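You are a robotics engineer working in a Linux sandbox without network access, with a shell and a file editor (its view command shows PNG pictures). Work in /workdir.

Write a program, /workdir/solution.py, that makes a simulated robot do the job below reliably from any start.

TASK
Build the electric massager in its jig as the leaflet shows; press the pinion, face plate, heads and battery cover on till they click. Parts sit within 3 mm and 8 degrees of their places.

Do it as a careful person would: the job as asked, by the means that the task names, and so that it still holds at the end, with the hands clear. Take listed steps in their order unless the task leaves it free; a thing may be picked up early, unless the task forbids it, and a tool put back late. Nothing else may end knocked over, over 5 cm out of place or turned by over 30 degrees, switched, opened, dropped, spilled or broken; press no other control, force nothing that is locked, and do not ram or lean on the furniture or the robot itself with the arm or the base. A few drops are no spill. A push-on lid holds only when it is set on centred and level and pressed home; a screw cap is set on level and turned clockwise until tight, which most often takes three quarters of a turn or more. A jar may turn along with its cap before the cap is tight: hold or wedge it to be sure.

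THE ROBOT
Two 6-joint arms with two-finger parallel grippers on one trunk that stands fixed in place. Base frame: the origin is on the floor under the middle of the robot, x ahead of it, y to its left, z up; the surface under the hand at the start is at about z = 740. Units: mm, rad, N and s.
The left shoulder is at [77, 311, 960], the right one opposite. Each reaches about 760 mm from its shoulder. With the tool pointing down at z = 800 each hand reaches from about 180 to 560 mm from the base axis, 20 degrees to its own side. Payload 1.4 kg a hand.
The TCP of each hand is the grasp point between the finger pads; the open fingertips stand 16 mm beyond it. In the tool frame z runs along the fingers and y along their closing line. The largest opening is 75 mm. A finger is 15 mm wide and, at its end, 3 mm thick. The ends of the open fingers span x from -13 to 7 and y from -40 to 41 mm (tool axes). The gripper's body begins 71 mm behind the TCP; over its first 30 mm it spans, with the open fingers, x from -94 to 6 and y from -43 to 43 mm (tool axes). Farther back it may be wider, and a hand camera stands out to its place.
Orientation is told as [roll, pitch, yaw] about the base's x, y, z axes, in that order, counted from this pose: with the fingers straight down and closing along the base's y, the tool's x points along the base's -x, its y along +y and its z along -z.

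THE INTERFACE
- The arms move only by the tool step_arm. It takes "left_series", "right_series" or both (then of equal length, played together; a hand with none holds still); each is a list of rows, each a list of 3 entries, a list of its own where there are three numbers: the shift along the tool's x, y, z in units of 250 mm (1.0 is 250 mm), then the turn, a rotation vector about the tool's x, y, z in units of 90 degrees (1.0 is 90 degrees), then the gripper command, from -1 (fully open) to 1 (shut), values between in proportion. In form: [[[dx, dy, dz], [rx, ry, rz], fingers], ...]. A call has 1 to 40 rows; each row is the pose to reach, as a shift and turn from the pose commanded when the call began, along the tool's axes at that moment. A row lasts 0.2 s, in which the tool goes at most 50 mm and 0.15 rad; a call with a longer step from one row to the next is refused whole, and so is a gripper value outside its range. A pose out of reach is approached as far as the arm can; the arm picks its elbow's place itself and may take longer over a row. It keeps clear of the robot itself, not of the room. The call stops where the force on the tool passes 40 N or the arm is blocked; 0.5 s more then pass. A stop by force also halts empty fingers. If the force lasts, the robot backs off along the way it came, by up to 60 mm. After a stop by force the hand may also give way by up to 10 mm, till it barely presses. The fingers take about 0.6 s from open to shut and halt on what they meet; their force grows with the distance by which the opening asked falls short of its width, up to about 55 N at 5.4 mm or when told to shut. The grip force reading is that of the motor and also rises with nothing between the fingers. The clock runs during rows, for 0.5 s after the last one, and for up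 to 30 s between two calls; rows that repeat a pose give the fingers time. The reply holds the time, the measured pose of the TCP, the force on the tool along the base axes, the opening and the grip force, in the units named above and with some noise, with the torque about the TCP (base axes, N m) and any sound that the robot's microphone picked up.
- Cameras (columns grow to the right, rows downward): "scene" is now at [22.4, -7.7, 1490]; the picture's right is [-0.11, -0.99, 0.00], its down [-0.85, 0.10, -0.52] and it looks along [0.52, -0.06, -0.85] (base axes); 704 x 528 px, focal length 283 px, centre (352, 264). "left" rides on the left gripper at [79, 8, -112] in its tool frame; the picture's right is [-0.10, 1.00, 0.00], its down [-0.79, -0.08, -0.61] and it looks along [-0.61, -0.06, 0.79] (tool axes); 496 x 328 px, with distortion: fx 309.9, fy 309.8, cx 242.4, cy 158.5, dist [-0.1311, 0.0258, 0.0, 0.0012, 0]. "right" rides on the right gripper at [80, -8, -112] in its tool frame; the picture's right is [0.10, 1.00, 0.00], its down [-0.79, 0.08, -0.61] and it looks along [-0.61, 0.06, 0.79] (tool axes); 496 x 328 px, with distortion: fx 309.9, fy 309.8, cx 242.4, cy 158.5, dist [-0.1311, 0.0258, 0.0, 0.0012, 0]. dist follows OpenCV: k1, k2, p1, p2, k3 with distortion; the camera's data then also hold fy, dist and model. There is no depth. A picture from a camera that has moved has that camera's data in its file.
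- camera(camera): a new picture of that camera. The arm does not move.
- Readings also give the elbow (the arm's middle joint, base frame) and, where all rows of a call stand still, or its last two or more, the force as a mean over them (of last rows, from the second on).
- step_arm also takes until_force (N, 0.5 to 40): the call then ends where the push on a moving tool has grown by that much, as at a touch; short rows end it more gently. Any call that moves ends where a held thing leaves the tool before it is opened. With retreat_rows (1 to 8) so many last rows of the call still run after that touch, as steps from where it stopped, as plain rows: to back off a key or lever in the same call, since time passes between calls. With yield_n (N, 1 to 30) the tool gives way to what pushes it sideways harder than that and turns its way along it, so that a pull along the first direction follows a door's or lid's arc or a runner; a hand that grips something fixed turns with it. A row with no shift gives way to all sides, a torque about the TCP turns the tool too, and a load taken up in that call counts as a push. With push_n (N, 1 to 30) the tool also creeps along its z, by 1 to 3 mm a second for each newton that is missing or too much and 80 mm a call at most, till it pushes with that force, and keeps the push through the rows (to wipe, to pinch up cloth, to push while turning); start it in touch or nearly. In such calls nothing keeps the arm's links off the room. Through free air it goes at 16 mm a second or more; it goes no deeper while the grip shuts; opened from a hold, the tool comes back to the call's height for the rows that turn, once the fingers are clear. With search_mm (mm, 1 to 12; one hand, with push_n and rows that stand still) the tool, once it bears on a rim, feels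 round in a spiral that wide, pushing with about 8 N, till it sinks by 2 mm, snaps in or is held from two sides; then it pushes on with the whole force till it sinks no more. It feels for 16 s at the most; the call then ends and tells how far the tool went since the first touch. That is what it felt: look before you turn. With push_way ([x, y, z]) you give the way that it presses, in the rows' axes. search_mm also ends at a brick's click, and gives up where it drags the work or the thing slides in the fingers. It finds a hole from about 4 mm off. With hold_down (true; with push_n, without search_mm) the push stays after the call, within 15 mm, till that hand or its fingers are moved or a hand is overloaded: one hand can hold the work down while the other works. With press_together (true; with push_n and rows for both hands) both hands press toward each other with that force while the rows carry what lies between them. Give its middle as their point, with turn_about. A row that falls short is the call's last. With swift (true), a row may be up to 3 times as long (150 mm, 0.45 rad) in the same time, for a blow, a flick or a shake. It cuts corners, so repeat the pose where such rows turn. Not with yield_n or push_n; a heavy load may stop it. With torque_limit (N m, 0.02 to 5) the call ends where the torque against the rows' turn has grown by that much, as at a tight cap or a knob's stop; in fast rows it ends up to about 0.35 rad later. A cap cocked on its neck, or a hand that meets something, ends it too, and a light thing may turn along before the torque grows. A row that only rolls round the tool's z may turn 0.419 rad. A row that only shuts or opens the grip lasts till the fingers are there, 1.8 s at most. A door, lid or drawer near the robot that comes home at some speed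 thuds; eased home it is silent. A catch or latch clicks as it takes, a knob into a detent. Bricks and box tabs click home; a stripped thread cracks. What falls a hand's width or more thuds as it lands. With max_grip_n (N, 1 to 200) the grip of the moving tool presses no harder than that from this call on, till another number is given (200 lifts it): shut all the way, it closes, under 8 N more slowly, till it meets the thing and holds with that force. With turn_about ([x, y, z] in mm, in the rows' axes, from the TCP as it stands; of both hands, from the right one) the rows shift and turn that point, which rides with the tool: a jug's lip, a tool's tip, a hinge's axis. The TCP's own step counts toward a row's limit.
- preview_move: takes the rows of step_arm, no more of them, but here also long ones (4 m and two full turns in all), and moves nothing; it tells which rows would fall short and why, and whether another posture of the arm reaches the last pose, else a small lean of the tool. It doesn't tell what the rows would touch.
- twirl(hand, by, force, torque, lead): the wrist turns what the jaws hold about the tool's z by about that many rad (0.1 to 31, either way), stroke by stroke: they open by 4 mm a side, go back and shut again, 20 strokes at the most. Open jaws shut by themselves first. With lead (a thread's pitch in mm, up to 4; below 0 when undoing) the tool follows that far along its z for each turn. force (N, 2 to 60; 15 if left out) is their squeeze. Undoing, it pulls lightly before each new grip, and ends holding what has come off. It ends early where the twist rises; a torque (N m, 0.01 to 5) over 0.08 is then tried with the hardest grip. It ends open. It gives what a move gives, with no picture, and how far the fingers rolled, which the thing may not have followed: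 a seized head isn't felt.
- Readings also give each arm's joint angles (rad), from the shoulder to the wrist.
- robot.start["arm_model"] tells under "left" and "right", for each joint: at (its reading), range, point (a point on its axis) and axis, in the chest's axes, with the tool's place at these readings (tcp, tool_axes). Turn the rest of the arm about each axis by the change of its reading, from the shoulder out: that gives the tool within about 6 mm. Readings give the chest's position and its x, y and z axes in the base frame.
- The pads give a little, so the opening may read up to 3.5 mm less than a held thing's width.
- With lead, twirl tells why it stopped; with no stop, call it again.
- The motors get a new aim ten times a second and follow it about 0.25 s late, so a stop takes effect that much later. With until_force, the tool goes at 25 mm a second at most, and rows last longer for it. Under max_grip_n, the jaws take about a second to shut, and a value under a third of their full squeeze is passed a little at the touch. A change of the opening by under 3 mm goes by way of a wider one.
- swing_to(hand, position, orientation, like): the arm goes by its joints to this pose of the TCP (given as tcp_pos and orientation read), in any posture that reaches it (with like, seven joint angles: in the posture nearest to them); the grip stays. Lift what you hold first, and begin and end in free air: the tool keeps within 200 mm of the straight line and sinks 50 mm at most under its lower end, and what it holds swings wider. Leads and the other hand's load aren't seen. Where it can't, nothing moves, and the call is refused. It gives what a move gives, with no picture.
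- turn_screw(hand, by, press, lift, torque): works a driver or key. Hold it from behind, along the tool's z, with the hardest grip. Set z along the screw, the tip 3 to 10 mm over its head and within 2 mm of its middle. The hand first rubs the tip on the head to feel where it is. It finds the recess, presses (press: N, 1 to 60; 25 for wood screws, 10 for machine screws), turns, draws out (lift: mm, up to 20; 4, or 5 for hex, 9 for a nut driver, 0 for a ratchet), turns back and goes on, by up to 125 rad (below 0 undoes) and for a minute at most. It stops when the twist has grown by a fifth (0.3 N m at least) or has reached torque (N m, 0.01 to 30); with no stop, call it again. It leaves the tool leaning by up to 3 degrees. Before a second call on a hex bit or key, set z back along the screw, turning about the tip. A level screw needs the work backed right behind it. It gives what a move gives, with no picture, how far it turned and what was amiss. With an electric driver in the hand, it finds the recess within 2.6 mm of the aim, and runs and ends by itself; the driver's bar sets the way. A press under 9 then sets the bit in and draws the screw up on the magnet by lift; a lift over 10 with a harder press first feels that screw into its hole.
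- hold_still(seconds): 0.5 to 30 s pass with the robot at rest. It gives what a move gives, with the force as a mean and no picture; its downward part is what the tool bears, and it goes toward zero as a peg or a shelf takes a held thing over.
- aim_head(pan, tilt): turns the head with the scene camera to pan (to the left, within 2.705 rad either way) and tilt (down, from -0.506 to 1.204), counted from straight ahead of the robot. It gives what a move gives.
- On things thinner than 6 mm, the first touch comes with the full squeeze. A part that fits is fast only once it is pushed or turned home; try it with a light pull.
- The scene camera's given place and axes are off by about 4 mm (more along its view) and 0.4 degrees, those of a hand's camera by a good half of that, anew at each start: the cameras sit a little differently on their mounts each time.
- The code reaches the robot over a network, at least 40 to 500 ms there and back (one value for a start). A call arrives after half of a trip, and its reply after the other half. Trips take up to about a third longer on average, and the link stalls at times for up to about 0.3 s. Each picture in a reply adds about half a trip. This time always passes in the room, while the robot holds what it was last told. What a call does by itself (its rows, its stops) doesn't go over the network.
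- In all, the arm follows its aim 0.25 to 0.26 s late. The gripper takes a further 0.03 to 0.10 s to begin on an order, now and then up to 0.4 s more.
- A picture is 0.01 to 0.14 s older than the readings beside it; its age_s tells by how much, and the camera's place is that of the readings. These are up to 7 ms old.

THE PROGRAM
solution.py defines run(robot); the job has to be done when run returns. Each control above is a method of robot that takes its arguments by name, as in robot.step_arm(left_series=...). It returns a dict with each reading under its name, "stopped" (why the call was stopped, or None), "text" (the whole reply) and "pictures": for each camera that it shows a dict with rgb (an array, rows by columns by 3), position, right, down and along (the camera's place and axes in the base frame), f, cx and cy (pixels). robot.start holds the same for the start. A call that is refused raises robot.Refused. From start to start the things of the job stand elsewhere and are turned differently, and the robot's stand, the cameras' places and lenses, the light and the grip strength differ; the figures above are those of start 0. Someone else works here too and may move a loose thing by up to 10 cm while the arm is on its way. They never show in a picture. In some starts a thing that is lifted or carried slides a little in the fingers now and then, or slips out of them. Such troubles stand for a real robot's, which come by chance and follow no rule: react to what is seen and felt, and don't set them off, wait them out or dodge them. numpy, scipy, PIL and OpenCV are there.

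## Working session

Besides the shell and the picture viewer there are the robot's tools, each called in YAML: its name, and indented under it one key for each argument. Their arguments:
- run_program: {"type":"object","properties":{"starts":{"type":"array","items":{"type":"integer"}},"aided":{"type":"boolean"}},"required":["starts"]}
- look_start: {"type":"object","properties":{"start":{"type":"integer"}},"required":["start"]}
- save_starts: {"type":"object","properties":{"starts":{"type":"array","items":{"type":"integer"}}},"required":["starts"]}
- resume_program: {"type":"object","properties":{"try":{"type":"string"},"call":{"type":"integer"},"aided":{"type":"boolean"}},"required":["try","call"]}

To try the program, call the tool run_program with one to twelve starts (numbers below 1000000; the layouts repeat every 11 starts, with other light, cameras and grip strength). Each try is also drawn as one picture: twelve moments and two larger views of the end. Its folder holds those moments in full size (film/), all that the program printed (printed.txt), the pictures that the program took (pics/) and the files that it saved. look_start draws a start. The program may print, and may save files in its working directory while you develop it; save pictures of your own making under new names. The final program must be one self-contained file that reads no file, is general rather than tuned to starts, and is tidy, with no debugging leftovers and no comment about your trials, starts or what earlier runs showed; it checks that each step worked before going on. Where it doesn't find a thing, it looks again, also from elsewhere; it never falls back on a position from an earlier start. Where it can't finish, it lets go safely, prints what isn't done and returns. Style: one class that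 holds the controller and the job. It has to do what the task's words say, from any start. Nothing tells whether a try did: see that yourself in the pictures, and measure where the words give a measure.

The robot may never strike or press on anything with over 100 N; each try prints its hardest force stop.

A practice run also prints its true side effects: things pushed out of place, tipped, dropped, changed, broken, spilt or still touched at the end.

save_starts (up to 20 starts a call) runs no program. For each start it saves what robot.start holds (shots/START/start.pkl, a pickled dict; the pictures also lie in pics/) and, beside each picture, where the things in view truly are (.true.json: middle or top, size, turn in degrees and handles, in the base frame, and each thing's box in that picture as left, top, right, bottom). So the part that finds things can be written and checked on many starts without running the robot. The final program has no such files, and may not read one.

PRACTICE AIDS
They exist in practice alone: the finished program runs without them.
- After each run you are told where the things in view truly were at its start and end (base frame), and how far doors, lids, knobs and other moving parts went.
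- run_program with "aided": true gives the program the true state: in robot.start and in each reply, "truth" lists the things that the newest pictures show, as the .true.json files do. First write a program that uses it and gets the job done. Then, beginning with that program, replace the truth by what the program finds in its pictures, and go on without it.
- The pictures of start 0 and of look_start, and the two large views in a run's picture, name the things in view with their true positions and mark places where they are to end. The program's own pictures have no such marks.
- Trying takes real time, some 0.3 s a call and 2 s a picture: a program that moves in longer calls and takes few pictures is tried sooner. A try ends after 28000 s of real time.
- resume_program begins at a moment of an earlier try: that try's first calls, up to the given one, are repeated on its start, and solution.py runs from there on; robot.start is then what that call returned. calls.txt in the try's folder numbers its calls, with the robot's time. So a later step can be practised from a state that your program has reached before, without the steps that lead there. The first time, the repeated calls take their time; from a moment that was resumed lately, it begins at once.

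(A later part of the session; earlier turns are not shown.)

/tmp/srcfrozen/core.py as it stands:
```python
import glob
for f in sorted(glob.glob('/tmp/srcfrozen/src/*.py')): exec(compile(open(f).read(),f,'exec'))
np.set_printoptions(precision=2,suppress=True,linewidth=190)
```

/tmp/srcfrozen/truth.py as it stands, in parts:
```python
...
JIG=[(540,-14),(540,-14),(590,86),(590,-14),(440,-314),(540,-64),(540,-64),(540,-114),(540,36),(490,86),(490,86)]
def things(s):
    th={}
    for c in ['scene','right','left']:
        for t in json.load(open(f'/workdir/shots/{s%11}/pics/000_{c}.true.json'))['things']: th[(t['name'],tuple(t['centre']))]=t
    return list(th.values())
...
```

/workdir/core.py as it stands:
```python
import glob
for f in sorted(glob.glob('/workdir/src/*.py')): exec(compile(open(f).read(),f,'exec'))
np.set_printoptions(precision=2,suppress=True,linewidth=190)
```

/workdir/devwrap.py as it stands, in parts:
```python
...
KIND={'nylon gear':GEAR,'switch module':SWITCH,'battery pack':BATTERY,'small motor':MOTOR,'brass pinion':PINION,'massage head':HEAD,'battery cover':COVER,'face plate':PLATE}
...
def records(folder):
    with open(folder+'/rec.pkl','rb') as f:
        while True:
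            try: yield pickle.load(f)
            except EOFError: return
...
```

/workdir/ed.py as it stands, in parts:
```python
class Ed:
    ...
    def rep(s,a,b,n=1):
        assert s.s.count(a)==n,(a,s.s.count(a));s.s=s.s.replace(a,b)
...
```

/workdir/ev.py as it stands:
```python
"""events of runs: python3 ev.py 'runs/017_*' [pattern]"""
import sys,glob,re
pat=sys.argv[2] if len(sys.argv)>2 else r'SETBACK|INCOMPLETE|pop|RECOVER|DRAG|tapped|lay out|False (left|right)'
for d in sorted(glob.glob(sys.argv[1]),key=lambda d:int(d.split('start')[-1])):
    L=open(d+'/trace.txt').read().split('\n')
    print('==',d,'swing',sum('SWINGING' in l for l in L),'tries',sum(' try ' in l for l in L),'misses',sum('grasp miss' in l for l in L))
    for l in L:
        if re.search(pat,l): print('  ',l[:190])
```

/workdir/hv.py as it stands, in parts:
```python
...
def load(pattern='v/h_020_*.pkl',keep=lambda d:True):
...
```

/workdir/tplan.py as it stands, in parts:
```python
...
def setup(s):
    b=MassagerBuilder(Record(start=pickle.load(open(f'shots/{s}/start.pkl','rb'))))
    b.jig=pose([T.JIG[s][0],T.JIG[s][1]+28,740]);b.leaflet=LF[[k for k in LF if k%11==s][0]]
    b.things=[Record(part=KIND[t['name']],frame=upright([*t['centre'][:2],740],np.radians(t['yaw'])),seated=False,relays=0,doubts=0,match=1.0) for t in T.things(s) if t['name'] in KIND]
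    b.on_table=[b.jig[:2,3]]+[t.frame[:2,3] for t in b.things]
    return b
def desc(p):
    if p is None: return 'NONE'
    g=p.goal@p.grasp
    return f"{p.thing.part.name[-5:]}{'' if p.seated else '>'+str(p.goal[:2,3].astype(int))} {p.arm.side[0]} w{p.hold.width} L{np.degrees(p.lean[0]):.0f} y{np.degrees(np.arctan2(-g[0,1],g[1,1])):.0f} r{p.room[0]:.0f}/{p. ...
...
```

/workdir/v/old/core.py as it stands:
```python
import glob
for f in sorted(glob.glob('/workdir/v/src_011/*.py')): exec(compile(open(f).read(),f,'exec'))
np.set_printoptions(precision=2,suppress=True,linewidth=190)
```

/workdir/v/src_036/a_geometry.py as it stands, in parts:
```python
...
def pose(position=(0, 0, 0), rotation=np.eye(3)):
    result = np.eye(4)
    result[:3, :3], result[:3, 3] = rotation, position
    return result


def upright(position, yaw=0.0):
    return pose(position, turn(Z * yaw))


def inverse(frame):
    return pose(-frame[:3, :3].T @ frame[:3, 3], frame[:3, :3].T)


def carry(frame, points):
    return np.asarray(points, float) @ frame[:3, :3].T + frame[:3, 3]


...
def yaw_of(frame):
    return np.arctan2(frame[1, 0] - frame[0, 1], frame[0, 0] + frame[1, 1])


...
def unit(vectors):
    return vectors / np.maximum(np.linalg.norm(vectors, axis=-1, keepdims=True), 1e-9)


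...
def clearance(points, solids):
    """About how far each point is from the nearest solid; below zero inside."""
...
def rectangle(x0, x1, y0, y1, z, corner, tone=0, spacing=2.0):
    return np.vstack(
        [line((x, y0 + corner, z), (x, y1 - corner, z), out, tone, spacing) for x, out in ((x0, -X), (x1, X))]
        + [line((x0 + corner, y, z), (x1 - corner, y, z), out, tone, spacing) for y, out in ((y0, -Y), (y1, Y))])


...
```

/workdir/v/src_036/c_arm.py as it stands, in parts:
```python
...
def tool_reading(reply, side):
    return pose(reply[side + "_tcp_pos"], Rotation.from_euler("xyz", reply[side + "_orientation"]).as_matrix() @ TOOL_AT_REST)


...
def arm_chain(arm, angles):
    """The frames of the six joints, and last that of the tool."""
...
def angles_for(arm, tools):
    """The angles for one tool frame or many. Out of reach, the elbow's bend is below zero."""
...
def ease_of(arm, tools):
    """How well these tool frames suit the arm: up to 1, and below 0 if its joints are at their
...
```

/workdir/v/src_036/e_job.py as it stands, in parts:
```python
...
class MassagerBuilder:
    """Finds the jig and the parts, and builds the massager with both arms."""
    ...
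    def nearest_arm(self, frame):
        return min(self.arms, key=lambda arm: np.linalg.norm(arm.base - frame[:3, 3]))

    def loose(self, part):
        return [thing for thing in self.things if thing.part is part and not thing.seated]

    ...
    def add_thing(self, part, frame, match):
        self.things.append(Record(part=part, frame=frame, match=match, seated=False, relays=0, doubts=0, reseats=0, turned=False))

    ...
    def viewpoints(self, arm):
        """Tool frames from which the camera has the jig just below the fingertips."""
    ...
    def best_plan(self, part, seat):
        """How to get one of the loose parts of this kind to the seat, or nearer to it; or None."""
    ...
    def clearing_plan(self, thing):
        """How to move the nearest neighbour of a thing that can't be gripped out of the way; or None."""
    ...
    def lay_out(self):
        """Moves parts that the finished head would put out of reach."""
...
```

```bash
cd /workdir && cat src/c_arm.py
```

```text
# ---------------------------------------------------------------- the arms
# An arm's six angles: heading, upper arm's slope from upright, elbow's bend, wrist's bend,
# wrist's side swing, and the roll about the tool's z.

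ARM_AXES = (Z, Y, Y, Y, X, Z)
TOOL_AT_REST = np.diag([-1.0, 1.0, -1.0])
STIFFNESS = np.array([80, 80, 80, 12, 12, 12]) * 1000.0
LEAST_BEND = 0.12


def tool_reading(reply, side):
    return pose(reply[side + "_tcp_pos"], Rotation.from_euler("xyz", reply[side + "_orientation"]).as_matrix() @ TOOL_AT_REST)


def make_arm(start, side):
    """An arm's dimensions and limits, from the robot's own model of it."""
    model, used = start["arm_model"][side], [0, 1, 3, 4, 5, 6]
    chest = pose(start["chest position"], np.array(start["chest axes"]).T)
    points, axes = np.array(model["point"])[used] + chest[:3, 3], np.array(model["axis"])[used]
    tool = pose(model["tcp"] + chest[:3, 3], Rotation.from_matrix(np.array(model["tool_axes"]).T).as_matrix())
    wrist = points[5] + axes[5] * ((points[4] - points[5]) @ axes[5])
    lengths = np.linalg.norm([points[2] - points[1], points[3] - points[2], wrist - points[3]], axis=1)
    arm = Record(side=side, base=np.r_[points[0, :2], points[1, 2]], lengths=lengths,
                 shoulder=np.linalg.norm(points[1, :2] - points[0, :2]), wrist=carry(inverse(tool), wrist))
    angles = angles_for(arm, tool)
    sense = np.sign([axis @ joint[:3, :3] @ own for axis, joint, own in zip(axes, arm_chain(arm, angles), ARM_AXES)])
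    travel = np.array(model["range"])[used] - np.array(model["at"])[used, None]
    arm.limits = np.sort(angles[:, None] + sense[:, None] * travel, axis=1)
    arm.limits[2, 0] = max(arm.limits[2, 0], LEAST_BEND)
    return arm


def arm_chain(arm, angles):
    """The frames of the six joints, and last that of the tool."""
    frame, frames = np.eye(4), []
    for offset, axis, angle in zip([arm.base, X * arm.shoulder, *np.outer(arm.lengths, Z), 0 * Z], ARM_AXES, angles):
        frame = frame @ pose(offset, turn(axis * angle))
        frames.append(frame)
    return frames + [frame @ pose(-arm.wrist)]


def angles_for(arm, tools):
    """The angles for one tool frame or many. Out of reach, the elbow's bend is below zero."""
    axes = tools[..., :3, :3]
    wrist = tools[..., :3, 3] + axes @ arm.wrist - arm.base
    heading = np.arctan2(wrist[..., 1], wrist[..., 0])
    cos, sin = np.cos(heading)[..., None], np.sin(heading)[..., None]
    outward, sideways = cos * axes[..., 0, :] + sin * axes[..., 1, :], cos * axes[..., 1, :] - sin * axes[..., 0, :]
    slope = np.arctan2(outward[..., 2], axes[..., 2, 2]) % (2 * np.pi)
    upper, fore, hand = arm.lengths
    out = np.hypot(wrist[..., 0], wrist[..., 1]) - arm.shoulder - hand * np.sin(slope)
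    up = wrist[..., 2] - hand * np.cos(slope)
    stretch = (out ** 2 + up ** 2 - upper ** 2 - fore ** 2) / (2 * upper * fore)
    elbow = np.arccos(np.clip(stretch, -1, 1)) - np.maximum(stretch - 1, 0)
    shoulder = np.arctan2(out, up) - np.arctan2(fore * np.sin(elbow), upper + fore * np.cos(elbow))
    return np.stack([heading, shoulder, elbow, slope - shoulder - elbow, -np.arcsin(np.clip(sideways[..., 2], -1, 1)),
                     np.arctan2(sideways[..., 0], sideways[..., 1])], -1)


def within_limits(arm, angles, margin=0.0):
    """The nearest angles that the arm may take. An elbow that is too straight is bent so that
    the tool only comes in a little."""
    low, high = arm.limits[:, 0] + margin, arm.limits[:, 1] - margin
    share = arm.lengths[1] / arm.lengths[:2].sum()
    return np.clip(angles + np.maximum(low - angles, 0)[..., 2:3] * [0, -share, 1, share - 1, 0, 0], low, high)


# An arm's 21 errors: its joints' zeros, the sag of its three bends, and a step of its base
# and of its tool.


def sag_levers(angles, arm):
    """How far out the wrist is from each of the three bends, in units of 500 mm."""
    reach = arm.lengths * np.sin(np.cumsum(angles[..., 1:4], -1))
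    return np.cumsum(reach[..., ::-1], -1)[..., ::-1] / 500


def true_angles(arm, angles):
    result = angles + arm.errors[:6]
    result[..., 1:4] += arm.errors[6:9] * sag_levers(angles, arm)
    return result


def base_error(arm):
    return nudged(pose(arm.base), arm.errors[9:15]) @ pose(-arm.base)


def true_tool(arm, angles):
    """Where the tool truly is when the motors read these angles."""
    return base_error(arm) @ arm_chain(arm, true_angles(arm, angles))[-1] @ nudged(np.eye(4), arm.errors[15:])


def angles_to_read(arm, tools):
    """What the motors read when the tool is truly at these frames."""
    angles = angles_for(arm, inverse(base_error(arm)) @ tools @ inverse(nudged(np.eye(4), arm.errors[15:])))
    return angles - (true_angles(arm, angles - arm.errors[:6]) - (angles - arm.errors[:6]))


def turn_rates(point, origin, axes):
    """The steps of a frame at the point for turns about the axes (rows) through the origin."""
    return np.vstack([np.cross(axes, point - origin).T, np.transpose(axes)])


def joint_rates(chain, point):
    return np.hstack([turn_rates(point, joint[:3, 3], [joint[:3, :3] @ axis]) for joint, axis in zip(chain, ARM_AXES)])


def error_rates(arm, angles, point):
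    """The steps of a frame at the point, which rides with the tool, for each of the arm's errors."""
    chain = [base_error(arm) @ frame for frame in arm_chain(arm, true_angles(arm, angles))]
    joints, tool = joint_rates(chain, point), chain[-1]
    return np.hstack([joints, joints[:, 1:4] * sag_levers(angles, arm),
                      np.eye(6, 3), turn_rates(point, arm.base + arm.errors[9:12], np.eye(3)),
                      np.eye(6, 3) @ tool[:3, :3], turn_rates(point, tool[:3, 3], tool[:3, :3].T)])


def error_trust(arm):
    """The information matrix of an arm's errors before it has seen anything. The readings are
    off by degrees but only by millimetres, so the base's step must offset the joints' zeros."""
    spread = np.r_[np.radians([0.8, 1.0, 1.2, 3.5, 2.0, 3.0, 0.7, 0.7, 0.7]), 6, 6, 6,
                   np.radians([0.25] * 3), 1, 1, 1, np.radians([0.3] * 3)]
    chain = arm_chain(arm, angles_for(arm, pose(arm.base + [330, 0, -100], leaning(0, 0))))
    mix = np.eye(21)
    mix[9:12, :6] = joint_rates(chain, chain[-1][:3, 3])[:3]
    return mix.T @ np.diag(spread ** -2.0) @ mix


def strain(arm, angles, point):
    """How far past these angles the motors must aim for each newton that a point of the tool bears down."""
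    chain = arm_chain(arm, angles)
    return -joint_rates(chain, carry(chain[-1], point))[2] / STIFFNESS


def ease_of(arm, tools):
    """How well these tool frames suit the arm: up to 1, and below 0 if its joints are at their
    ends or its camera comes near the robot's body."""
    angles = angles_to_read(arm, tools)
    both = np.stack([angles, true_angles(arm, angles)])
    room = np.minimum(both - arm.limits[:, 0], arm.limits[:, 1] - both).min(0)
    room[..., 2] = both[..., 2].min(0) - LEAST_BEND
    camera = (tools @ arm.mount)[..., :3, 3]
    from_body = np.minimum(np.linalg.norm((camera - arm.base)[..., :2], axis=-1) - 115,
                           np.maximum(camera[..., 0] - 200, camera[..., 2] - 945))
    return np.minimum(((room - 0.1) / [0.2, 0.2, 0.55, 0.25, 0.6, 0.2]).min(-1), from_body / 25).clip(max=1)


def smoothed(course, rows=5):
    """The course after its first row, averaged over about one swing of the arm so as not to start one."""
    padded = np.vstack([course[:1].repeat(rows - 2, 0), course, course[-1:].repeat(rows - 1, 0)])
    return np.lib.stride_tricks.sliding_window_view(padded, rows, axis=0).mean(-1)
```

```bash
cd /workdir && grep -h "robot's body" runs/0[23]*/trace.txt | cut -c1-420 | head -8; grep -l "robot's body" runs/0[23]*/trace.txt; python3 ev.py 'runs/03[2-6]*' 'INCOMPLETE' 2>/dev/null | grep -v "^==" | grep -v "left the tool" | cut -c1-200
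```

```text
409 t999 INCOMPLETE None 65.8  | left hand out of reach, approached as far as the arm can: row 39 (row 39: the arm would meet the robot's body; short by 5.0 mm and 0.0 rad)
410 t1000 INCOMPLETE None 65.8  | left hand out of reach, approached as far as the arm can: row 1 (row 1: the arm would meet the robot's body; short by 15.0 mm and 0.017 rad)
414 t1010 INCOMPLETE None 65.8  | left hand out of reach, approached as far as the arm can: row 7 (row 7: the arm would meet the robot's body; short by 14.0 mm and 0.0 rad)
415 t1012 INCOMPLETE None 65.8  | left hand out of reach, approached as far as the arm can: row 2 (row 2: the arm would meet the robot's body; short by 7.0 mm and 0.017 rad)
355 t880 INCOMPLETE None 53.4  | right hand out of reach, approached as far as the arm can: row 1 (row 1: the arm would meet the robot's body; short by 3.0 mm and 0.0 rad) / the right wrist leant on something, up to 7 N
356 t880 INCOMPLETE None 53.4  | right hand out of reach, approached as far as the arm can: row 1 (row 1: the arm would meet the robot's body; short by 6.0 mm and 0.0 rad) / the right wrist leant on something, up to 4 N
357 t881 INCOMPLETE None 53.4  | right hand out of reach, approached as far as the arm can: row 1 (row 1: the arm would meet the robot's body; short by 5.0 mm and 0.0 rad)
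358 t882 INCOMPLETE None 53.4  | right hand out of reach, approached as far as the arm can: row 1 (row 1: the arm would meet the robot's body; short by 5.0 mm and 0.0 rad)
runs/026_start75/trace.txt
runs/036_start119/trace.txt
   355 t880 INCOMPLETE None 53.4  | right hand out of reach, approached as far as the arm can: row 1 (row 1: the arm would meet the robot's body; short by 3.0 mm and 0.0 rad) / the right wrist 
   356 t880 INCOMPLETE None 53.4  | right hand out of reach, approached as far as the arm can: row 1 (row 1: the arm would meet the robot's body; short by 6.0 mm and 0.0 rad) / the right wrist 
   357 t881 INCOMPLETE None 53.4  | right hand out of reach, approached as far as the arm can: row 1 (row 1: the arm would meet the robot's body; short by 5.0 mm and 0.0 rad)
   358 t882 INCOMPLETE None 53.4  | right hand out of reach, approached as far as the arm can: row 1 (row 1: the arm would meet the robot's body; short by 5.0 mm and 0.0 rad)
   359 t883 INCOMPLETE None 53.4  | right hand out of reach, approached as far as the arm can: row 1 (row 1: the arm would meet the robot's body; short by 5.0 mm and 0.0 rad)
   410 t917 INCOMPLETE stopped in row 5 (right hand): the arm was blocked; the commanded pose is now the measured one 52.8  | stops so far: 1 / stopped in row 5 (right hand): the arm was blocke
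```

```bash
cd /workdir && sed -n 1,60p devwrap.py; head -5 runs/036_start119/calls.txt
```

```text
import re,core,pickle,time,os,traceback,sys
from core import *
import truth as T
KIND={'nylon gear':GEAR,'switch module':SWITCH,'battery pack':BATTERY,'small motor':MOTOR,'brass pinion':PINION,'massage head':HEAD,'battery cover':COVER,'face plate':PLATE}
class Recorder:
    def __init__(s,robot):
        s.robot=robot;s.start=robot.start;s.Refused=robot.Refused;s.f=open('rec.pkl','wb');s.n=0;pickle.dump(('start',{},robot.start),s.f)
    def __getattr__(s,name):
        def call(**kw):
            r=getattr(s.robot,name)(**kw);s.n+=1;s.last=r;pickle.dump((name,kw,r),s.f);s.f.flush();return r
        return call
def records(folder):
    with open(folder+'/rec.pkl','rb') as f:
        while True:
            try: yield pickle.load(f)
            except EOFError: return
class Done(Exception): pass
class Replay:
    def __init__(s,folder):
        s.it=records(folder);s.start=next(s.it)[2];s.n=0;s.Refused=RuntimeError
    def __getattr__(s,name):
        def call(**kw):
            try: n,k,r=next(s.it)
            except StopIteration: raise Done('end of record')
            s.n+=1
            if n!=name or k.get('camera')!=kw.get('camera'): raise Done(f'diverged at {s.n}: {name} vs {n}')
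            return r
        return call
def fmt(w):
    if isinstance(w,np.ndarray) and w.shape==(6,): w=np.r_[w[:3],np.degrees(w[3:])]
    if isinstance(w,(np.ndarray,list,tuple)): return '['+' '.join(fmt(x) for x in (w.tolist() if isinstance(w,np.ndarray) else w))+']'
    if isinstance(w,(float,np.floating)): return f'{w:.2f}' if abs(w)<1 else f'{w:.1f}'
    return str(w)
def overlay(view,items,scale=3,size=420,pad=25):
    im=cv2.resize(view.rgb.astype(np.uint8)[...,::-1],None,fx=scale,fy=scale,interpolation=cv2.INTER_CUBIC);allp=[]
    for form,frame in items:
        e,seen=visible_edges(view,form,frame)
        allp.append(project(view,carry(frame,e[:,:3])));e=e[seen]
        if not len(e): continue
        px,al,ac=edges_in_picture(view,e,frame)
        off,w=nearest_edges(edge_profiles(view,px,al,ac,e[:,9],3),1.0)
        for p,o,ww in zip(px,off,w):
            col=(0,255,0) if abs(o)<0.6 and ww>0.3 else (0,0,255) if ww>0.3 else (255,128,0)
            cv2.circle(im,tuple(np.round(((p+.5)*scale-.5)*16).astype(int)),14,col,-1,cv2.LINE_AA,4)
    if pad is not None:
        p=allp[0];a=np.maximum((p.min(0)-pad)*scale,0).astype(int);b=np.maximum((p.max(0)+pad)*scale,a+9).astype(int)
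        if a[0]<im.shape[1]-5 and a[1]<im.shape[0]-5: im=im[a[1]:b[1],a[0]:b[0]]
    if view.rgb.shape[0]==328: im=im[::-1,::-1]
    k=size/max(im.shape[:2]);return cv2.resize(im,None,fx=k,fy=k,interpolation=cv2.INTER_AREA if k<1 else cv2.INTER_CUBIC)
class Dev(MassagerBuilder):
    out='.'
    def trace(s,*words,text=False,views=None,found=None,form=None,when=True):
        if not when: return
        if words[0]=='RECOVER':
            a=words[1];words=('RECOVER',a.held.part.name,a.gap,a.held.width,s.tool(a)[:3,3])
        extra=''
        if text: extra=' | '+' / '.join(l for l in s.reply['text'].split('\n') if not re.match(r'(left|right)_[a-z_ ]+:|time_s|chest|head pan|(left|right) joints allow',l))
        with open(s.out+'/trace.txt','a') as f: print(f"{s.robot.n:3d} t{s.reply['time_s']:.0f}",*map(fmt,words),extra,file=f)
        if views:
            os.makedirs(s.out+'/ov',exist_ok=True)
1 2.1 s step_arm
2 2.9 s swing_to
3 6.0 s step_arm
4 8.0 s step_arm
5 8.8 s swing_to
```

```bash
cd /workdir && cat > an40.py <<'E'
import sys,glob,re,pickle,collections
from devwrap import records
for d in sorted(glob.glob(sys.argv[1])):
    try:
        out=[]
        for n,(name,kw,r) in enumerate(records(d)):
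            for l in r.get('text','').split('\n'):
                if not re.match(r'(left|right)_[a-z_ ]+:|time_s|chest|head pan|(left|right) joints allow|heard|stops so far',l) and l.strip() and name!='camera' and name!='start':
                    out.append((n,l[:150]))
        out=[o for o in out if 'left the tool' not in o[1]]
        if out: print(d,len(out),out[:6])
    except FileNotFoundError: pass
E
python3 an40.py 'runs/03[2-6]_*' | cut -c1-600
```

```text
runs/036_start119 9 [(354, 'the right wrist leant on something, up to 5 N'), (355, "right hand out of reach, approached as far as the arm can: row 1 (row 1: the arm would meet the robot's body; short by 3.0 mm and 0.0 rad)"), (355, 'the right wrist leant on something, up to 7 N'), (356, "right hand out of reach, approached as far as the arm can: row 1 (row 1: the arm would meet the robot's body; short by 6.0 mm and 0.0 rad)"), (356, 'the right wrist leant on something, up to 4 N'), (357, "right hand out of reach, approached as far as the arm can: row 1 (row 1: the arm would meet the robot's bo
runs/036_start123 1 [(410, 'stopped in row 5 (right hand): the arm was blocked; the commanded pose is now the measured one')]
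```

```bash
cd /workdir && cat > an41.py <<'E'
from devwrap import *
import glob
def info(d,ns):
    R=list(records(d));b=MassagerBuilder(Record(start=R[0][2]))
    for n in ns:
        name,kw,r=R[n]
        if name!='step_arm': continue
        side=list(kw)[0].split('_')[0];arm=b.arms[side=='right']
        t=tool_reading(r,side);a=angles_for(arm,t);ch=arm_chain(arm,a)
        print(n,side,'tcp',t[:3,3].round(),'z',t[:3,2].round(2),'x',t[:3,0].round(2),'cam',(t@arm.mount)[:3,3].round(),'j4',ch[3][:3,3].round(),'wrist',ch[4][:3,3].round(),'ang',a.round(2),ease_of(arm,t).round(2),arm.wrist.round(),arm.lengths.round())
info('runs/036_start119',[353,354,355,356,357,359])
info('runs/026_start75',[409,410,414,415])
E
python3 an41.py
```

```text
353 right tcp [325.  23. 809.] z [ 0.57 -0.29 -0.77] x [ 0.76 -0.17  0.63] cam [324.  50. 945.] j4 [199.  87. 982.] wrist [197.  79. 909.] ang [ 1.23  0.82  1.42  1.    0.69 -1.6 ] 1.0 [ -44.   -0. -166.] [264. 252.  74.]
354 right tcp [329.  26. 775.] z [ 0.58 -0.28 -0.77] x [ 0.75 -0.18  0.63] cam [327.  51. 911.] j4 [202.  86. 948.] wrist [200.  80. 875.] ang [ 1.22  0.91  1.42  0.9   0.69 -1.61] 1.0 [ -44.   -0. -166.] [264. 252.  74.]
355 right tcp [330.  26. 775.] z [ 0.58 -0.28 -0.77] x [ 0.75 -0.18  0.63] cam [327.  51. 911.] j4 [202.  86. 948.] wrist [200.  81. 874.] ang [ 1.22  0.91  1.42  0.89  0.69 -1.61] 1.0 [ -44.   -0. -166.] [264. 252.  74.]
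356 right tcp [330.  26. 775.] z [ 0.58 -0.28 -0.77] x [ 0.75 -0.18  0.63] cam [327.  51. 911.] j4 [202.  86. 948.] wrist [200.  81. 874.] ang [ 1.22  0.91  1.42  0.89  0.69 -1.61] 1.0 [ -44.   -0. -166.] [264. 252.  74.]
357 right tcp [330.  26. 775.] z [ 0.58 -0.28 -0.77] x [ 0.75 -0.18  0.63] cam [327.  51. 911.] j4 [202.  86. 948.] wrist [200.  81. 874.] ang [ 1.22  0.91  1.42  0.89  0.69 -1.61] 1.0 [ -44.   -0. -166.] [264. 252.  74.]
359 right tcp [330.  26. 774.] z [ 0.58 -0.28 -0.77] x [ 0.75 -0.18  0.63] cam [327.  51. 910.] j4 [202.  86. 948.] wrist [200.  81. 874.] ang [ 1.22  0.91  1.42  0.89  0.69 -1.61] 1.0 [ -44.   -0. -166.] [264. 252.  74.]
409 left tcp [295.  31. 818.] z [ 0.6   0.37 -0.7 ] x [0.59 0.39 0.71] cam [277.  14. 954.] j4 [174. -65. 976.] wrist [169. -48. 904.] ang [-1.27  0.76  1.58  1.04 -0.76  1.2 ] 1.0 [ -44.    0. -166.] [264. 252.  74.]
410 left tcp [295.  31. 817.] z [ 0.6   0.37 -0.7 ] x [0.59 0.39 0.71] cam [278.  14. 953.] j4 [174. -65. 975.] wrist [169. -48. 903.] ang [-1.27  0.76  1.58  1.04 -0.76  1.2 ] 1.0 [ -44.    0. -166.] [264. 252.  74.]
414 left tcp [299.  34. 810.] z [ 0.61  0.38 -0.7 ] x [0.59 0.38 0.72] cam [281.  15. 945.] j4 [178. -63. 966.] wrist [172. -46. 894.] ang [-1.26  0.78  1.59  1.02 -0.77  1.21] 1.0 [ -44.    0. -166.] [264. 252.  74.]
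415 left tcp [299.  34. 810.] z [ 0.61  0.38 -0.7 ] x [0.59 0.38 0.72] cam [281.  15. 945.] j4 [178. -63. 966.] wrist [172. -46. 894.] ang [-1.26  0.78  1.59  1.02 -0.77  1.21] 1.0 [ -44.    0. -166.] [264. 252.  74.]
```

```bash
cd /workdir && cat > an42.py <<'E'
from devwrap import *
import glob
for d in sorted(glob.glob('runs/036*')+glob.glob('runs/035*start1[01]?')):
    it=records(d);b=MassagerBuilder(Record(start=next(it)[2]));best=[]
    for n,(name,kw,r) in enumerate(it,1):
        if name!='step_arm': continue
        side=list(kw)[0].split('_')[0];arm=b.arms[side=='right']
        t=tool_reading(r,side);w=carry(t,arm.wrist)
        best.append((round(np.hypot(max(w[0]-160,0),max(w[2]-895,0))),n,side[0],w.round().tolist()))
    print(d[-8:],sorted(best)[0])
E
python3 an42.py
```

```text
start102 (172, 277, 'l', [330.0, -38.0, 923.0])
start107 (127, 290, 'r', [283.0, 38.0, 926.0])
start108 (122, 110, 'l', [274.0, 204.0, 939.0])
start109 (144, 46, 'l', [295.0, 263.0, 946.0])
start110 (125, 242, 'r', [283.0, -376.0, 921.0])
start111 (192, 279, 'r', [346.0, -35.0, 944.0])
start112 (160, 300, 'l', [318.0, 6.0, 920.0])
start113 (115, 61, 'l', [275.0, 169.0, 909.0])
start114 (140, 129, 'r', [294.0, -278.0, 938.0])
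start115 (159, 303, 'r', [316.0, -217.0, 926.0])
start116 (171, 193, 'r', [326.0, -272.0, 936.0])
start117 (201, 55, 'r', [354.0, 46.0, 948.0])
start118 (127, 237, 'r', [284.0, 10.0, 919.0])
start119 (39, 353, 'r', [197.0, 79.0, 909.0])
start120 (146, 298, 'r', [302.0, -85.0, 926.0])
start121 (144, 191, 'l', [301.0, -203.0, 926.0])
start122 (186, 291, 'r', [340.0, -36.0, 943.0])
start123 (152, 262, 'l', [311.0, -3.0, 913.0])
start134 (169, 344, 'l', [325.0, -29.0, 930.0])
start145 (161, 242, 'l', [320.0, 21.0, 913.0])
```

```bash
cd /workdir && python3 - <<'E'
from ed import Ed
with Ed('c_arm.py') as e:
    e.rep('''    ends or its camera comes near the robot's body."""''','''    ends or its camera or wrist comes near the robot's body."""''')
    e.rep('''    camera = (tools @ arm.mount)[..., :3, 3]
    from_body = np.minimum(np.linalg.norm((camera - arm.base)[..., :2], axis=-1) - 115,
                           np.maximum(camera[..., 0] - 200, camera[..., 2] - 945))
''','''    camera, wrist = (tools @ arm.mount)[..., :3, 3], (tools @ pose(arm.wrist))[..., :3, 3]
    from_body = np.min([np.linalg.norm((camera - arm.base)[..., :2], axis=-1) - 115,
                        np.maximum(camera[..., 0] - 200, camera[..., 2] - 945),
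                        np.maximum(wrist[..., 0] - 210, wrist[..., 2] - 945)], 0)
''')
E
cat truth.py | head -40; python3 - <<'E'
from devwrap import *
LF=pickle.load(open('v/leaflets.pkl','rb'))
for s in range(11):
    th=T.things(s);j=np.array(T.JIG[s])
    lf=LF[[k for k in LF if k%11==s][0]]
    print(s,j,[(f[:2,3].round().tolist(),round(np.degrees(yaw_of(f)))) for f,_ in lf],len([t for t in th if t['name'] in KIND]),[ (t['name'],t['centre'][:2]) for t in th if t['name'] not in KIND and t['name']!='massager housing'])
    P=np.array([t['centre'][:2] for t in th if t['name'] in KIND]);print('   x',P[:,0].min(),P[:,0].max(),'y-jig',(P[:,1]-j[1]).min(),(P[:,1]-j[1]).max(), 'maxreach',max(min(np.hypot(p[0]-60,p[1]-300),np.hypot(p[0]-60,p[1]+300)) for p in P).round())
E
```

```text
import json,numpy as np
JIG=[(540,-14),(540,-14),(590,86),(590,-14),(440,-314),(540,-64),(540,-64),(540,-114),(540,36),(490,86),(490,86)]
def things(s):
    th={}
    for c in ['scene','right','left']:
        for t in json.load(open(f'/workdir/shots/{s%11}/pics/000_{c}.true.json'))['things']: th[(t['name'],tuple(t['centre']))]=t
    return list(th.values())
def layout(truth):
    keys={tuple(t['centre']) for t in truth}
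    return max(range(11),key=lambda s:len(keys&{tuple(t['centre']) for t in things(s)}))
0 [540 -14] [([722.0, -221.0], 0)] 13 []
   x 330.0 632.0 y-jig -312.0 423.0 maxreach 583.0
1 [540 -14] [([783.0, -122.0], 12)] 14 []
   x 398.0 701.0 y-jig -346.0 371.0 maxreach 651.0
2 [590  86] [([786.0, -18.0], -3)] 13 []
   x 382.0 736.0 y-jig -372.0 290.0 maxreach 680.0
3 [590 -14] [([760.0, -74.0], -2)] 14 []
   x 393.0 770.0 y-jig -305.0 426.0 maxreach 717.0
4 [ 440 -314] [([655.0, -542.0], 6)] 14 []
   x 301.0 678.0 y-jig -345.0 438.0 maxreach 667.0
5 [540 -64] [([755.0, -323.0], 12)] 14 []
   x 339.0 635.0 y-jig -334.0 455.0 maxreach 577.0
6 [540 -64] [([759.0, -151.0], 10)] 14 []
   x 362.0 673.0 y-jig -334.0 434.0 maxreach 666.0
7 [ 540 -114] [([770.0, -219.0], 9)] 14 []
   x 371.0 598.0 y-jig -418.0 419.0 maxreach 612.0
8 [540  36] [([775.0, -210.0], 9)] 14 []
   x 339.0 672.0 y-jig -343.0 290.0 maxreach 653.0
9 [490  86] [([674.0, -52.0], -6)] 14 []
   x 287.0 572.0 y-jig -382.0 342.0 maxreach 537.0
10 [490  86] [([657.0, -52.0], 0)] 14 []
   x 303.0 675.0 y-jig -327.0 387.0 maxreach 639.0
```

```bash
cd /workdir && python3 - <<'E'
from devwrap import *
import collections
R=collections.defaultdict(list);mind=[];mj=[]
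for s in range(11):
    th=[t for t in T.things(s) if t['name'] in KIND];j=np.array(T.JIG[s])
    for t in th:
        d=np.array(t['centre'][:2])-j;R[t['name']].append(d)
        mj.append((round(np.hypot(max(abs(d[0])-62,0),max(abs(d[1])-96,0))-KIND[t['name']].radius),t['name'],s))
    for a,b in itertools.combinations(th,2):
        mind.append((round(np.linalg.norm(np.array(a['centre'][:2])-b['centre'][:2])-KIND[a['name']].radius-KIND[b['name']].radius),a['name'],b['name']))
for k,v in R.items(): v=np.array(v);print(k,v.min(0),v.max(0),v.mean(0).round(),v.std(0).round())
print(sorted(mind)[:8]);print(sorted(mj)[:10])
E
```

```text
small motor [-201. -170.] [221. 348.] [-74. 165.] [135. 125.]
nylon gear [-205. -160.] [185. 438.] [-22. 207.] [104. 131.]
battery pack [-203. -139.] [ 95. 290.] [-46. 149.] [106. 137.]
switch module [-188.   71.] [238. 455.] [-21. 268.] [116. 116.]
brass pinion [-87. -96.] [132. 426.] [ 35. 173.] [ 81. 154.]
face plate [-178. -235.] [180. -54.] [  17. -174.] [113.  58.]
massage head [-210. -418.] [144. 152.] [ -56. -120.] [ 92. 156.]
battery cover [-169. -382.] [ 106. -155.] [ -76. -300.] [92. 79.]
[(22, 'massage head', 'battery cover'), (22, 'small motor', 'battery pack'), (23, 'massage head', 'battery cover'), (24, 'nylon gear', 'nylon gear'), (25, 'switch module', 'massage head'), (27, 'face plate', 'battery cover'), (27, 'nylon gear', 'brass pinion'), (29, 'nylon gear', 'massage head')]
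[(-3, 'switch module', 7), (1, 'switch module', 1), (4, 'massage head', 1), (4, 'massage head', 6), (5, 'nylon gear', 1), (6, 'brass pinion', 7), (7, 'massage head', 9), (7, 'nylon gear', 8), (9, 'battery pack', 10), (9, 'face plate', 7)]
```

```bash
cd /workdir && cat > tplan2.py <<'E'
from tplan import *
BOX={'small motor':(-215,230,-180,400),'nylon gear':(-215,200,-170,450),'battery pack':(-215,150,-150,400),'switch module':(-215,240,0,460),'brass pinion':(-200,180,-120,440),'face plate':(-190,190,-330,-40),'massage head':(-215,160,-430,170),'battery cover':(-190,140,-400,-130)}
def synth(seed):
    g=np.random.default_rng(seed);s=int(g.integers(11));b=setup(s);j0=b.jig[:2,3].copy()
    jx=g.choice([440,490,540,540,590,590]);jy=g.choice([-314,-214,-164,-114,-64,-14,36,86,136,186])
    b.jig=pose([jx,jy+28,740]);sh=pose(np.r_[b.jig[:2,3]-j0,0]);b.leaflet=[(sh@f,so) for f,so in b.leaflet];b.things=[]
    for name,part in sorted(KIND.items(),key=lambda kv:-kv[1].radius):
        for _ in part.seats:
            while True:
                a=BOX[name];p=np.array([jx+g.uniform(a[0],a[1]),jy+g.uniform(a[2],a[3])]);d=p-[jx,jy]
                reach=min(np.hypot(p[0]-60,p[1]-300),np.hypot(p[0]-60,p[1]+300))
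                if p[0]<285 or reach>715 or reach<250: continue
                if np.hypot(max(abs(d[0])-62,0),max(abs(d[1])-96,0))-part.radius<0: continue
                if any(np.linalg.norm(p-t.frame[:2,3])-part.radius-t.part.radius<22 for t in b.things): continue
                if any(clearance(carry(inverse(f),np.array([[*p,745]])),so).min()<part.radius+25 for f,so in b.leaflet): continue
                break
            b.add_thing(part,upright([*p,740],g.uniform(0,6.28)),1.0)
    b.on_table=[b.jig[:2,3]]+[t.frame[:2,3] for t in b.things]
    return b,(jx,jy)
def run(seed):
    b,j=synth(seed);t0=time.time();out=[];bad=[]
    def sd(p): out.append(desc(p));p.thing.frame=p.goal;p.thing.relays+=1
    b.carry_out=sd;b.lay_out();out.append('|')
    views=[len(b.viewpoints(a)) for a in b.arms]
    for part in LEAFLET_ORDER:
        for seat in part.seats:
            for k in range(6):
                p=b.best_plan(part,b.jig@seat)
                if not p:
                    t=b.loose(part)[0];reach=np.linalg.norm((t.frame[:3,3]-b.nearest_arm(t.frame).base)[:2])
                    c=None if part is PLATE and reach>600 else b.clearing_plan(t)
                    bad.append(f'{part.name} NONE at {(t.frame[:2,3]-j).round()} reach {reach:.0f} clear {desc(c) if c else None}')
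                    if c: sd(c);continue
                    if part is PLATE and reach>600 and k==0:
                        t.frame=pose(unit((b.nearest_arm(t.frame).base-t.frame[:3,3])*[1,1,0])*70)@t.frame;continue
                    bad.append('FAIL');t.frame=b.jig@seat;t.seated=True;break
                if p.seated:
                    out.append(desc(p));p.thing.frame=b.jig@seat;p.thing.seated=True
                    if p.merit<0.9: bad.append('low '+desc(p))
                    break
                sd(p)
            else: bad.append('FAIL loop '+part.name);t=b.loose(part)[0];t.frame=b.jig@seat;t.seated=True
    print('==',seed,tuple(map(int,j)),'views',views,'moves',len(out)-1,'t',round(time.time()-t0),'; '.join(bad),flush=True)
    return out
if __name__=='__main__':
    for s in range(int(sys.argv[1]),int(sys.argv[2])): run(s)
E
(OMP_NUM_THREADS=1 timeout 560 python3 tplan2.py 0 25 > v/tp_a.txt 2>&1 &) ; OMP_NUM_THREADS=1 timeout 560 python3 tplan2.py 25 50 > v/tp_b.txt 2>&1; sleep 5; cat v/tp_a.txt v/tp_b.txt | cut -c1-330
```

```text
== 0 (540, -14) views [99, 101] moves 15 t 14 
== 1 (540, 86) views [132, 75] moves 16 t 24 
== 2 (490, -214) views [43, 158] moves 14 t 8 
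== 3 (440, -214) views [61, 143] moves 14 t 9 
== 4 (590, 136) views [110, 32] moves 26 t 42 pinion NONE at [149.  11.] reach 696 clear head>[490 400] l w26 L47 y-20 r5/6 s0 m2.8; pinion NONE at [149.  11.] reach 696 clear gear>[450 100] l w12 L35 y10 r11/15 s0 m2.9; pinion NONE at [149.  11.] reach 696 clear plate>[ 490 -120] r w16 L35 y109 r11/12 s0 m2.8; pinion NONE at [1
== 5 (590, -314) views [0, 128] moves 26 t 65 gear NONE at [146. -29.] reach 677 clear witch>[ 430 -540] r w42 L40 y-23 r2/10 s0 m2.3; gear NONE at [146. -29.] reach 677 clear plate>[ 450 -100] r w16 L35 y49 r11/12 s0 m3.0; gear NONE at [146. -29.] reach 677 clear head>[ 450 -440] r w26 L50 y-50 r5/6 s0 m2.8; gear NONE at [146. 
== 6 (540, -14) views [100, 101] moves 15 t 9 
== 7 (540, 36) views [118, 90] moves 15 t 9 
== 8 (490, -164) views [70, 159] moves 14 t 11 
== 9 (590, 186) views [122, 19] moves 17 t 25 
== 10 (590, -164) views [29, 114] moves 23 t 63 head NONE at [88. 76.] reach 653 clear ttery>[450  40] l w18 L25 y1 r15/15 s0 m1.9; head NONE at [88. 76.] reach 653 clear ttery>[450  40] l w18 L25 y1 r15/15 s0 m1.9; head NONE at [88. 76.] reach 653 clear cover>[ 470 -460] r w56 L25 y-57 r15/15 s0 m1.8; head NONE at [88. 76.] rea
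== 11 (440, 86) views [151, 109] moves 14 t 18 
== 12 (490, 186) views [158, 47] moves 15 t 22 
== 13 (590, 136) views [109, 32] moves 22 t 33 head NONE at [144. -34.] reach 703 clear ttery>[490 440] l w18 L25 y-48 r15/15 s0 m1.8; head NONE at [144. -34.] reach 703 clear cover>[430  80] r w54 L44 y23 r15/15 s0 m1.7; head NONE at [144. -34.] reach 703 clear cover>[430  80] l w56 L25 y-67 r15/15 s0 m1.8; head NONE at [144. -
== 14 (590, 36) views [90, 69] moves 26 t 127 head NONE at [158.  77.] reach 713 clear witch>[410 -20] l w16 L25 y-8 r9/10 s0 m2.1; head NONE at [158.  77.] reach 713 clear ttery>[410  80] l w18 L25 y17 r15/15 s0 m1.5; head NONE at [158.  77.] reach 713 clear ttery>[410  80] l w18 L25 y17 r15/15 s0 m1.5; head NONE at [158.  77.]
== 15 (590, 86) views [100, 45] moves 20 t 25 pinion NONE at [171. 314.] reach 708 clear ttery>[490 360] l w42 L40 y-21 r13/13 s0 m1.7; pinion NONE at [171. 314.] reach 708 clear witch>[570 300] l w16 L30 y11 r9/10 s0 m2.1; pinion NONE at [171. 314.] reach 708 clear gear>[490 480] l w12 L25 y110 r15/15 s0 m2.9; pinion NONE at [1
== 16 (540, 136) views [137, 50] moves 15 t 36 
== 25 (440, 136) views [152, 84] moves 15 t 12 
== 26 (540, -14) views [99, 101] moves 16 t 11 
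== 27 (590, -164) views [29, 114] moves 17 t 17 
== 28 (590, -164) views [29, 115] moves 23 t 36 head NONE at [123. 146.] reach 711 clear ttery>[410   0] l w42 L44 y26 r13/14 s0 m1.7; head NONE at [123. 146.] reach 711 clear witch>[470 120] l w16 L30 y49 r9/10 s0 m2.3; head NONE at [123. 146.] reach 711 clear witch>[470 120] l w16 L25 y49 r9/10 s0 m2.3; head NONE at [123. 146.
== 29 (440, -14) views [136, 139] moves 15 t 13 
== 30 (490, 86) views [147, 91] moves 15 t 17 
== 31 (590, -64) views [63, 92] moves 16 t 20 
== 32 (440, 136) views [152, 84] moves 15 t 9 
== 33 (540, -114) views [71, 132] moves 14 t 13 
== 34 (440, -214) views [60, 143] moves 15 t 9 
== 35 (540, 136) views [138, 47] moves 15 t 29 
== 36 (490, -64) views [103, 137] moves 15 t 9 
== 37 (590, 36) views [90, 69] moves 18 t 21 
== 38 (540, -114) views [71, 132] moves 14 t 12 
== 39 (540, -164) views [45, 138] moves 15 t 10 
== 40 (590, -314) views [1, 128] moves 16 t 24 
== 41 (590, 136) views [110, 32] moves 24 t 63 motor NONE at [ 109. -149.] reach 700 clear head>[470 -40] r w26 L30 y10 r5/6 s0 m2.9; motor NONE at [ 109. -149.] reach 700 clear cover>[ 510 -100] r w56 L25 y37 r15/15 s0 m2.0; motor NONE at [ 109. -149.] reach 700 clear plate>[430 120] l w16 L25 y46 r11/12 s0 m3.0; motor NONE at 
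== 42 (590, 36) views [90, 69] moves 20 t 32 gear NONE at [108. -49.] reach 700 clear ttery>[490 240] l w18 L40 y12 r3/15 s0 m1.5; gear NONE at [108. -49.] reach 700 clear head>[490 360] l w26 L25 y-0 r5/6 s0 m2.8; gear NONE at [108. -49.] reach 700 clear plate>[430  20] l w16 L25 y-56 r11/12 s0 m2.8; gear NONE at [108. -49.] re
== 43 (540, -64) views [87, 126] moves 15 t 11 
== 44 (440, 136) views [152, 84] moves 15 t 18 
== 45 (540, 86) views [132, 73] moves 15 t 28 
== 46 (590, -164) views [29, 115] moves 18 t 22 
== 47 (590, -14) views [77, 81] moves 18 t 31 
== 48 (540, -64) views [87, 125] moves 15 t 10 
== 49 (540, 136) views [137, 49] moves 20 t 69 switch NONE at [191. 288.] reach 683 clear ttery>[470 460] l w42 L25 y45 r13/14 s0 m1.9; switch NONE at [191. 288.] reach 683 clear ttery>[470 460] l w18 L25 y-45 r15/15 s0 m1.9; switch NONE at [191. 288.] reach 683 clear ttery>[470 460] l w18 L25 y-45 r15/15 s0 m1.9; switch NONE at
```

```bash
cd /workdir && python3 - <<'E'
from devwrap import *
im=np.full((700,1500,3),255,np.uint8)
col={'small motor':(0,0,0),'nylon gear':(150,150,150),'battery pack':(255,0,0),'switch module':(0,160,0),'brass pinion':(0,200,220),'face plate':(200,200,0),'massage head':(200,0,255),'battery cover':(160,0,120)}
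rows=[]
for s in range(11):
    j=np.array(T.JIG[s])
    for t in T.things(s):
        if t['name'] in KIND:
            p=np.array(t['centre'][:2]);d=p-j
            cv2.circle(im,(int(370-d[1]*0.7),int(350-d[0]*0.7)),4,col[t['name']],-1)
            cv2.circle(im,(int(1120-p[1]*0.5),int(600-p[0]*0.5)),3,col[t['name']],-1)
            rows.append((round(min(np.hypot(p[0]-60,p[1]-300),np.hypot(p[0]-60,p[1]+300))),s,t['name'],p.tolist(),d.tolist()))
cv2.rectangle(im,(int(370-96*.7),int(350-62*.7)),(int(370+96*.7),int(350+62*.7)),(0,0,0))
for y in (300,-300):
    for r in (600,700): cv2.circle(im,(int(1120-y*.5),int(600-30)),r//2,(180,180,180))
cv2.imwrite('v/m.png',im)
for r in sorted(rows)[::-1][:24]: print(r)
E
```

```text
(717, 3, 'face plate', [770.0, -198.0], [180.0, -184.0])
(680, 2, 'nylon gear', [736.0, 376.0], [146.0, 290.0])
(667, 4, 'switch module', [678.0, -50.0], [238.0, 264.0])
(666, 6, 'nylon gear', [673.0, 39.0], [133.0, 103.0])
(657, 4, 'small motor', [661.0, 34.0], [221.0, 348.0])
(653, 8, 'massage head', [672.0, -72.0], [132.0, -108.0])
(651, 1, 'brass pinion', [648.0, -20.0], [108.0, -6.0])
(649, 2, 'brass pinion', [699.0, 185.0], [109.0, 99.0])
(645, 8, 'massage head', [632.0, -3.0], [92.0, -39.0])
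(645, 3, 'switch module', [703.0, 248.0], [113.0, 262.0])
(644, 1, 'nylon gear', [701.0, 357.0], [161.0, 371.0])
(639, 10, 'nylon gear', [675.0, 473.0], [185.0, 387.0])
(637, 6, 'battery pack', [635.0, -26.0], [95.0, 38.0])
(629, 1, 'face plate', [687.0, -244.0], [147.0, -230.0])
(626, 8, 'nylon gear', [652.0, 97.0], [112.0, 61.0])
(625, 2, 'face plate', [650.0, -95.0], [60.0, -181.0])
(624, 6, 'brass pinion', [672.0, 178.0], [132.0, 242.0])
(617, 6, 'massage head', [647.0, -110.0], [107.0, -46.0])
(612, 7, 'brass pinion', [595.0, -2.0], [55.0, 112.0])
(604, 4, 'battery cover', [546.0, -659.0], [106.0, -345.0])
(604, 3, 'brass pinion', [654.0, 412.0], [64.0, 426.0])
(594, 3, 'nylon gear', [637.0, 159.0], [47.0, 173.0])
(583, 0, 'small motor', [628.0, 167.0], [88.0, 181.0])
(577, 5, 'nylon gear', [635.0, 249.0], [95.0, 313.0])
```

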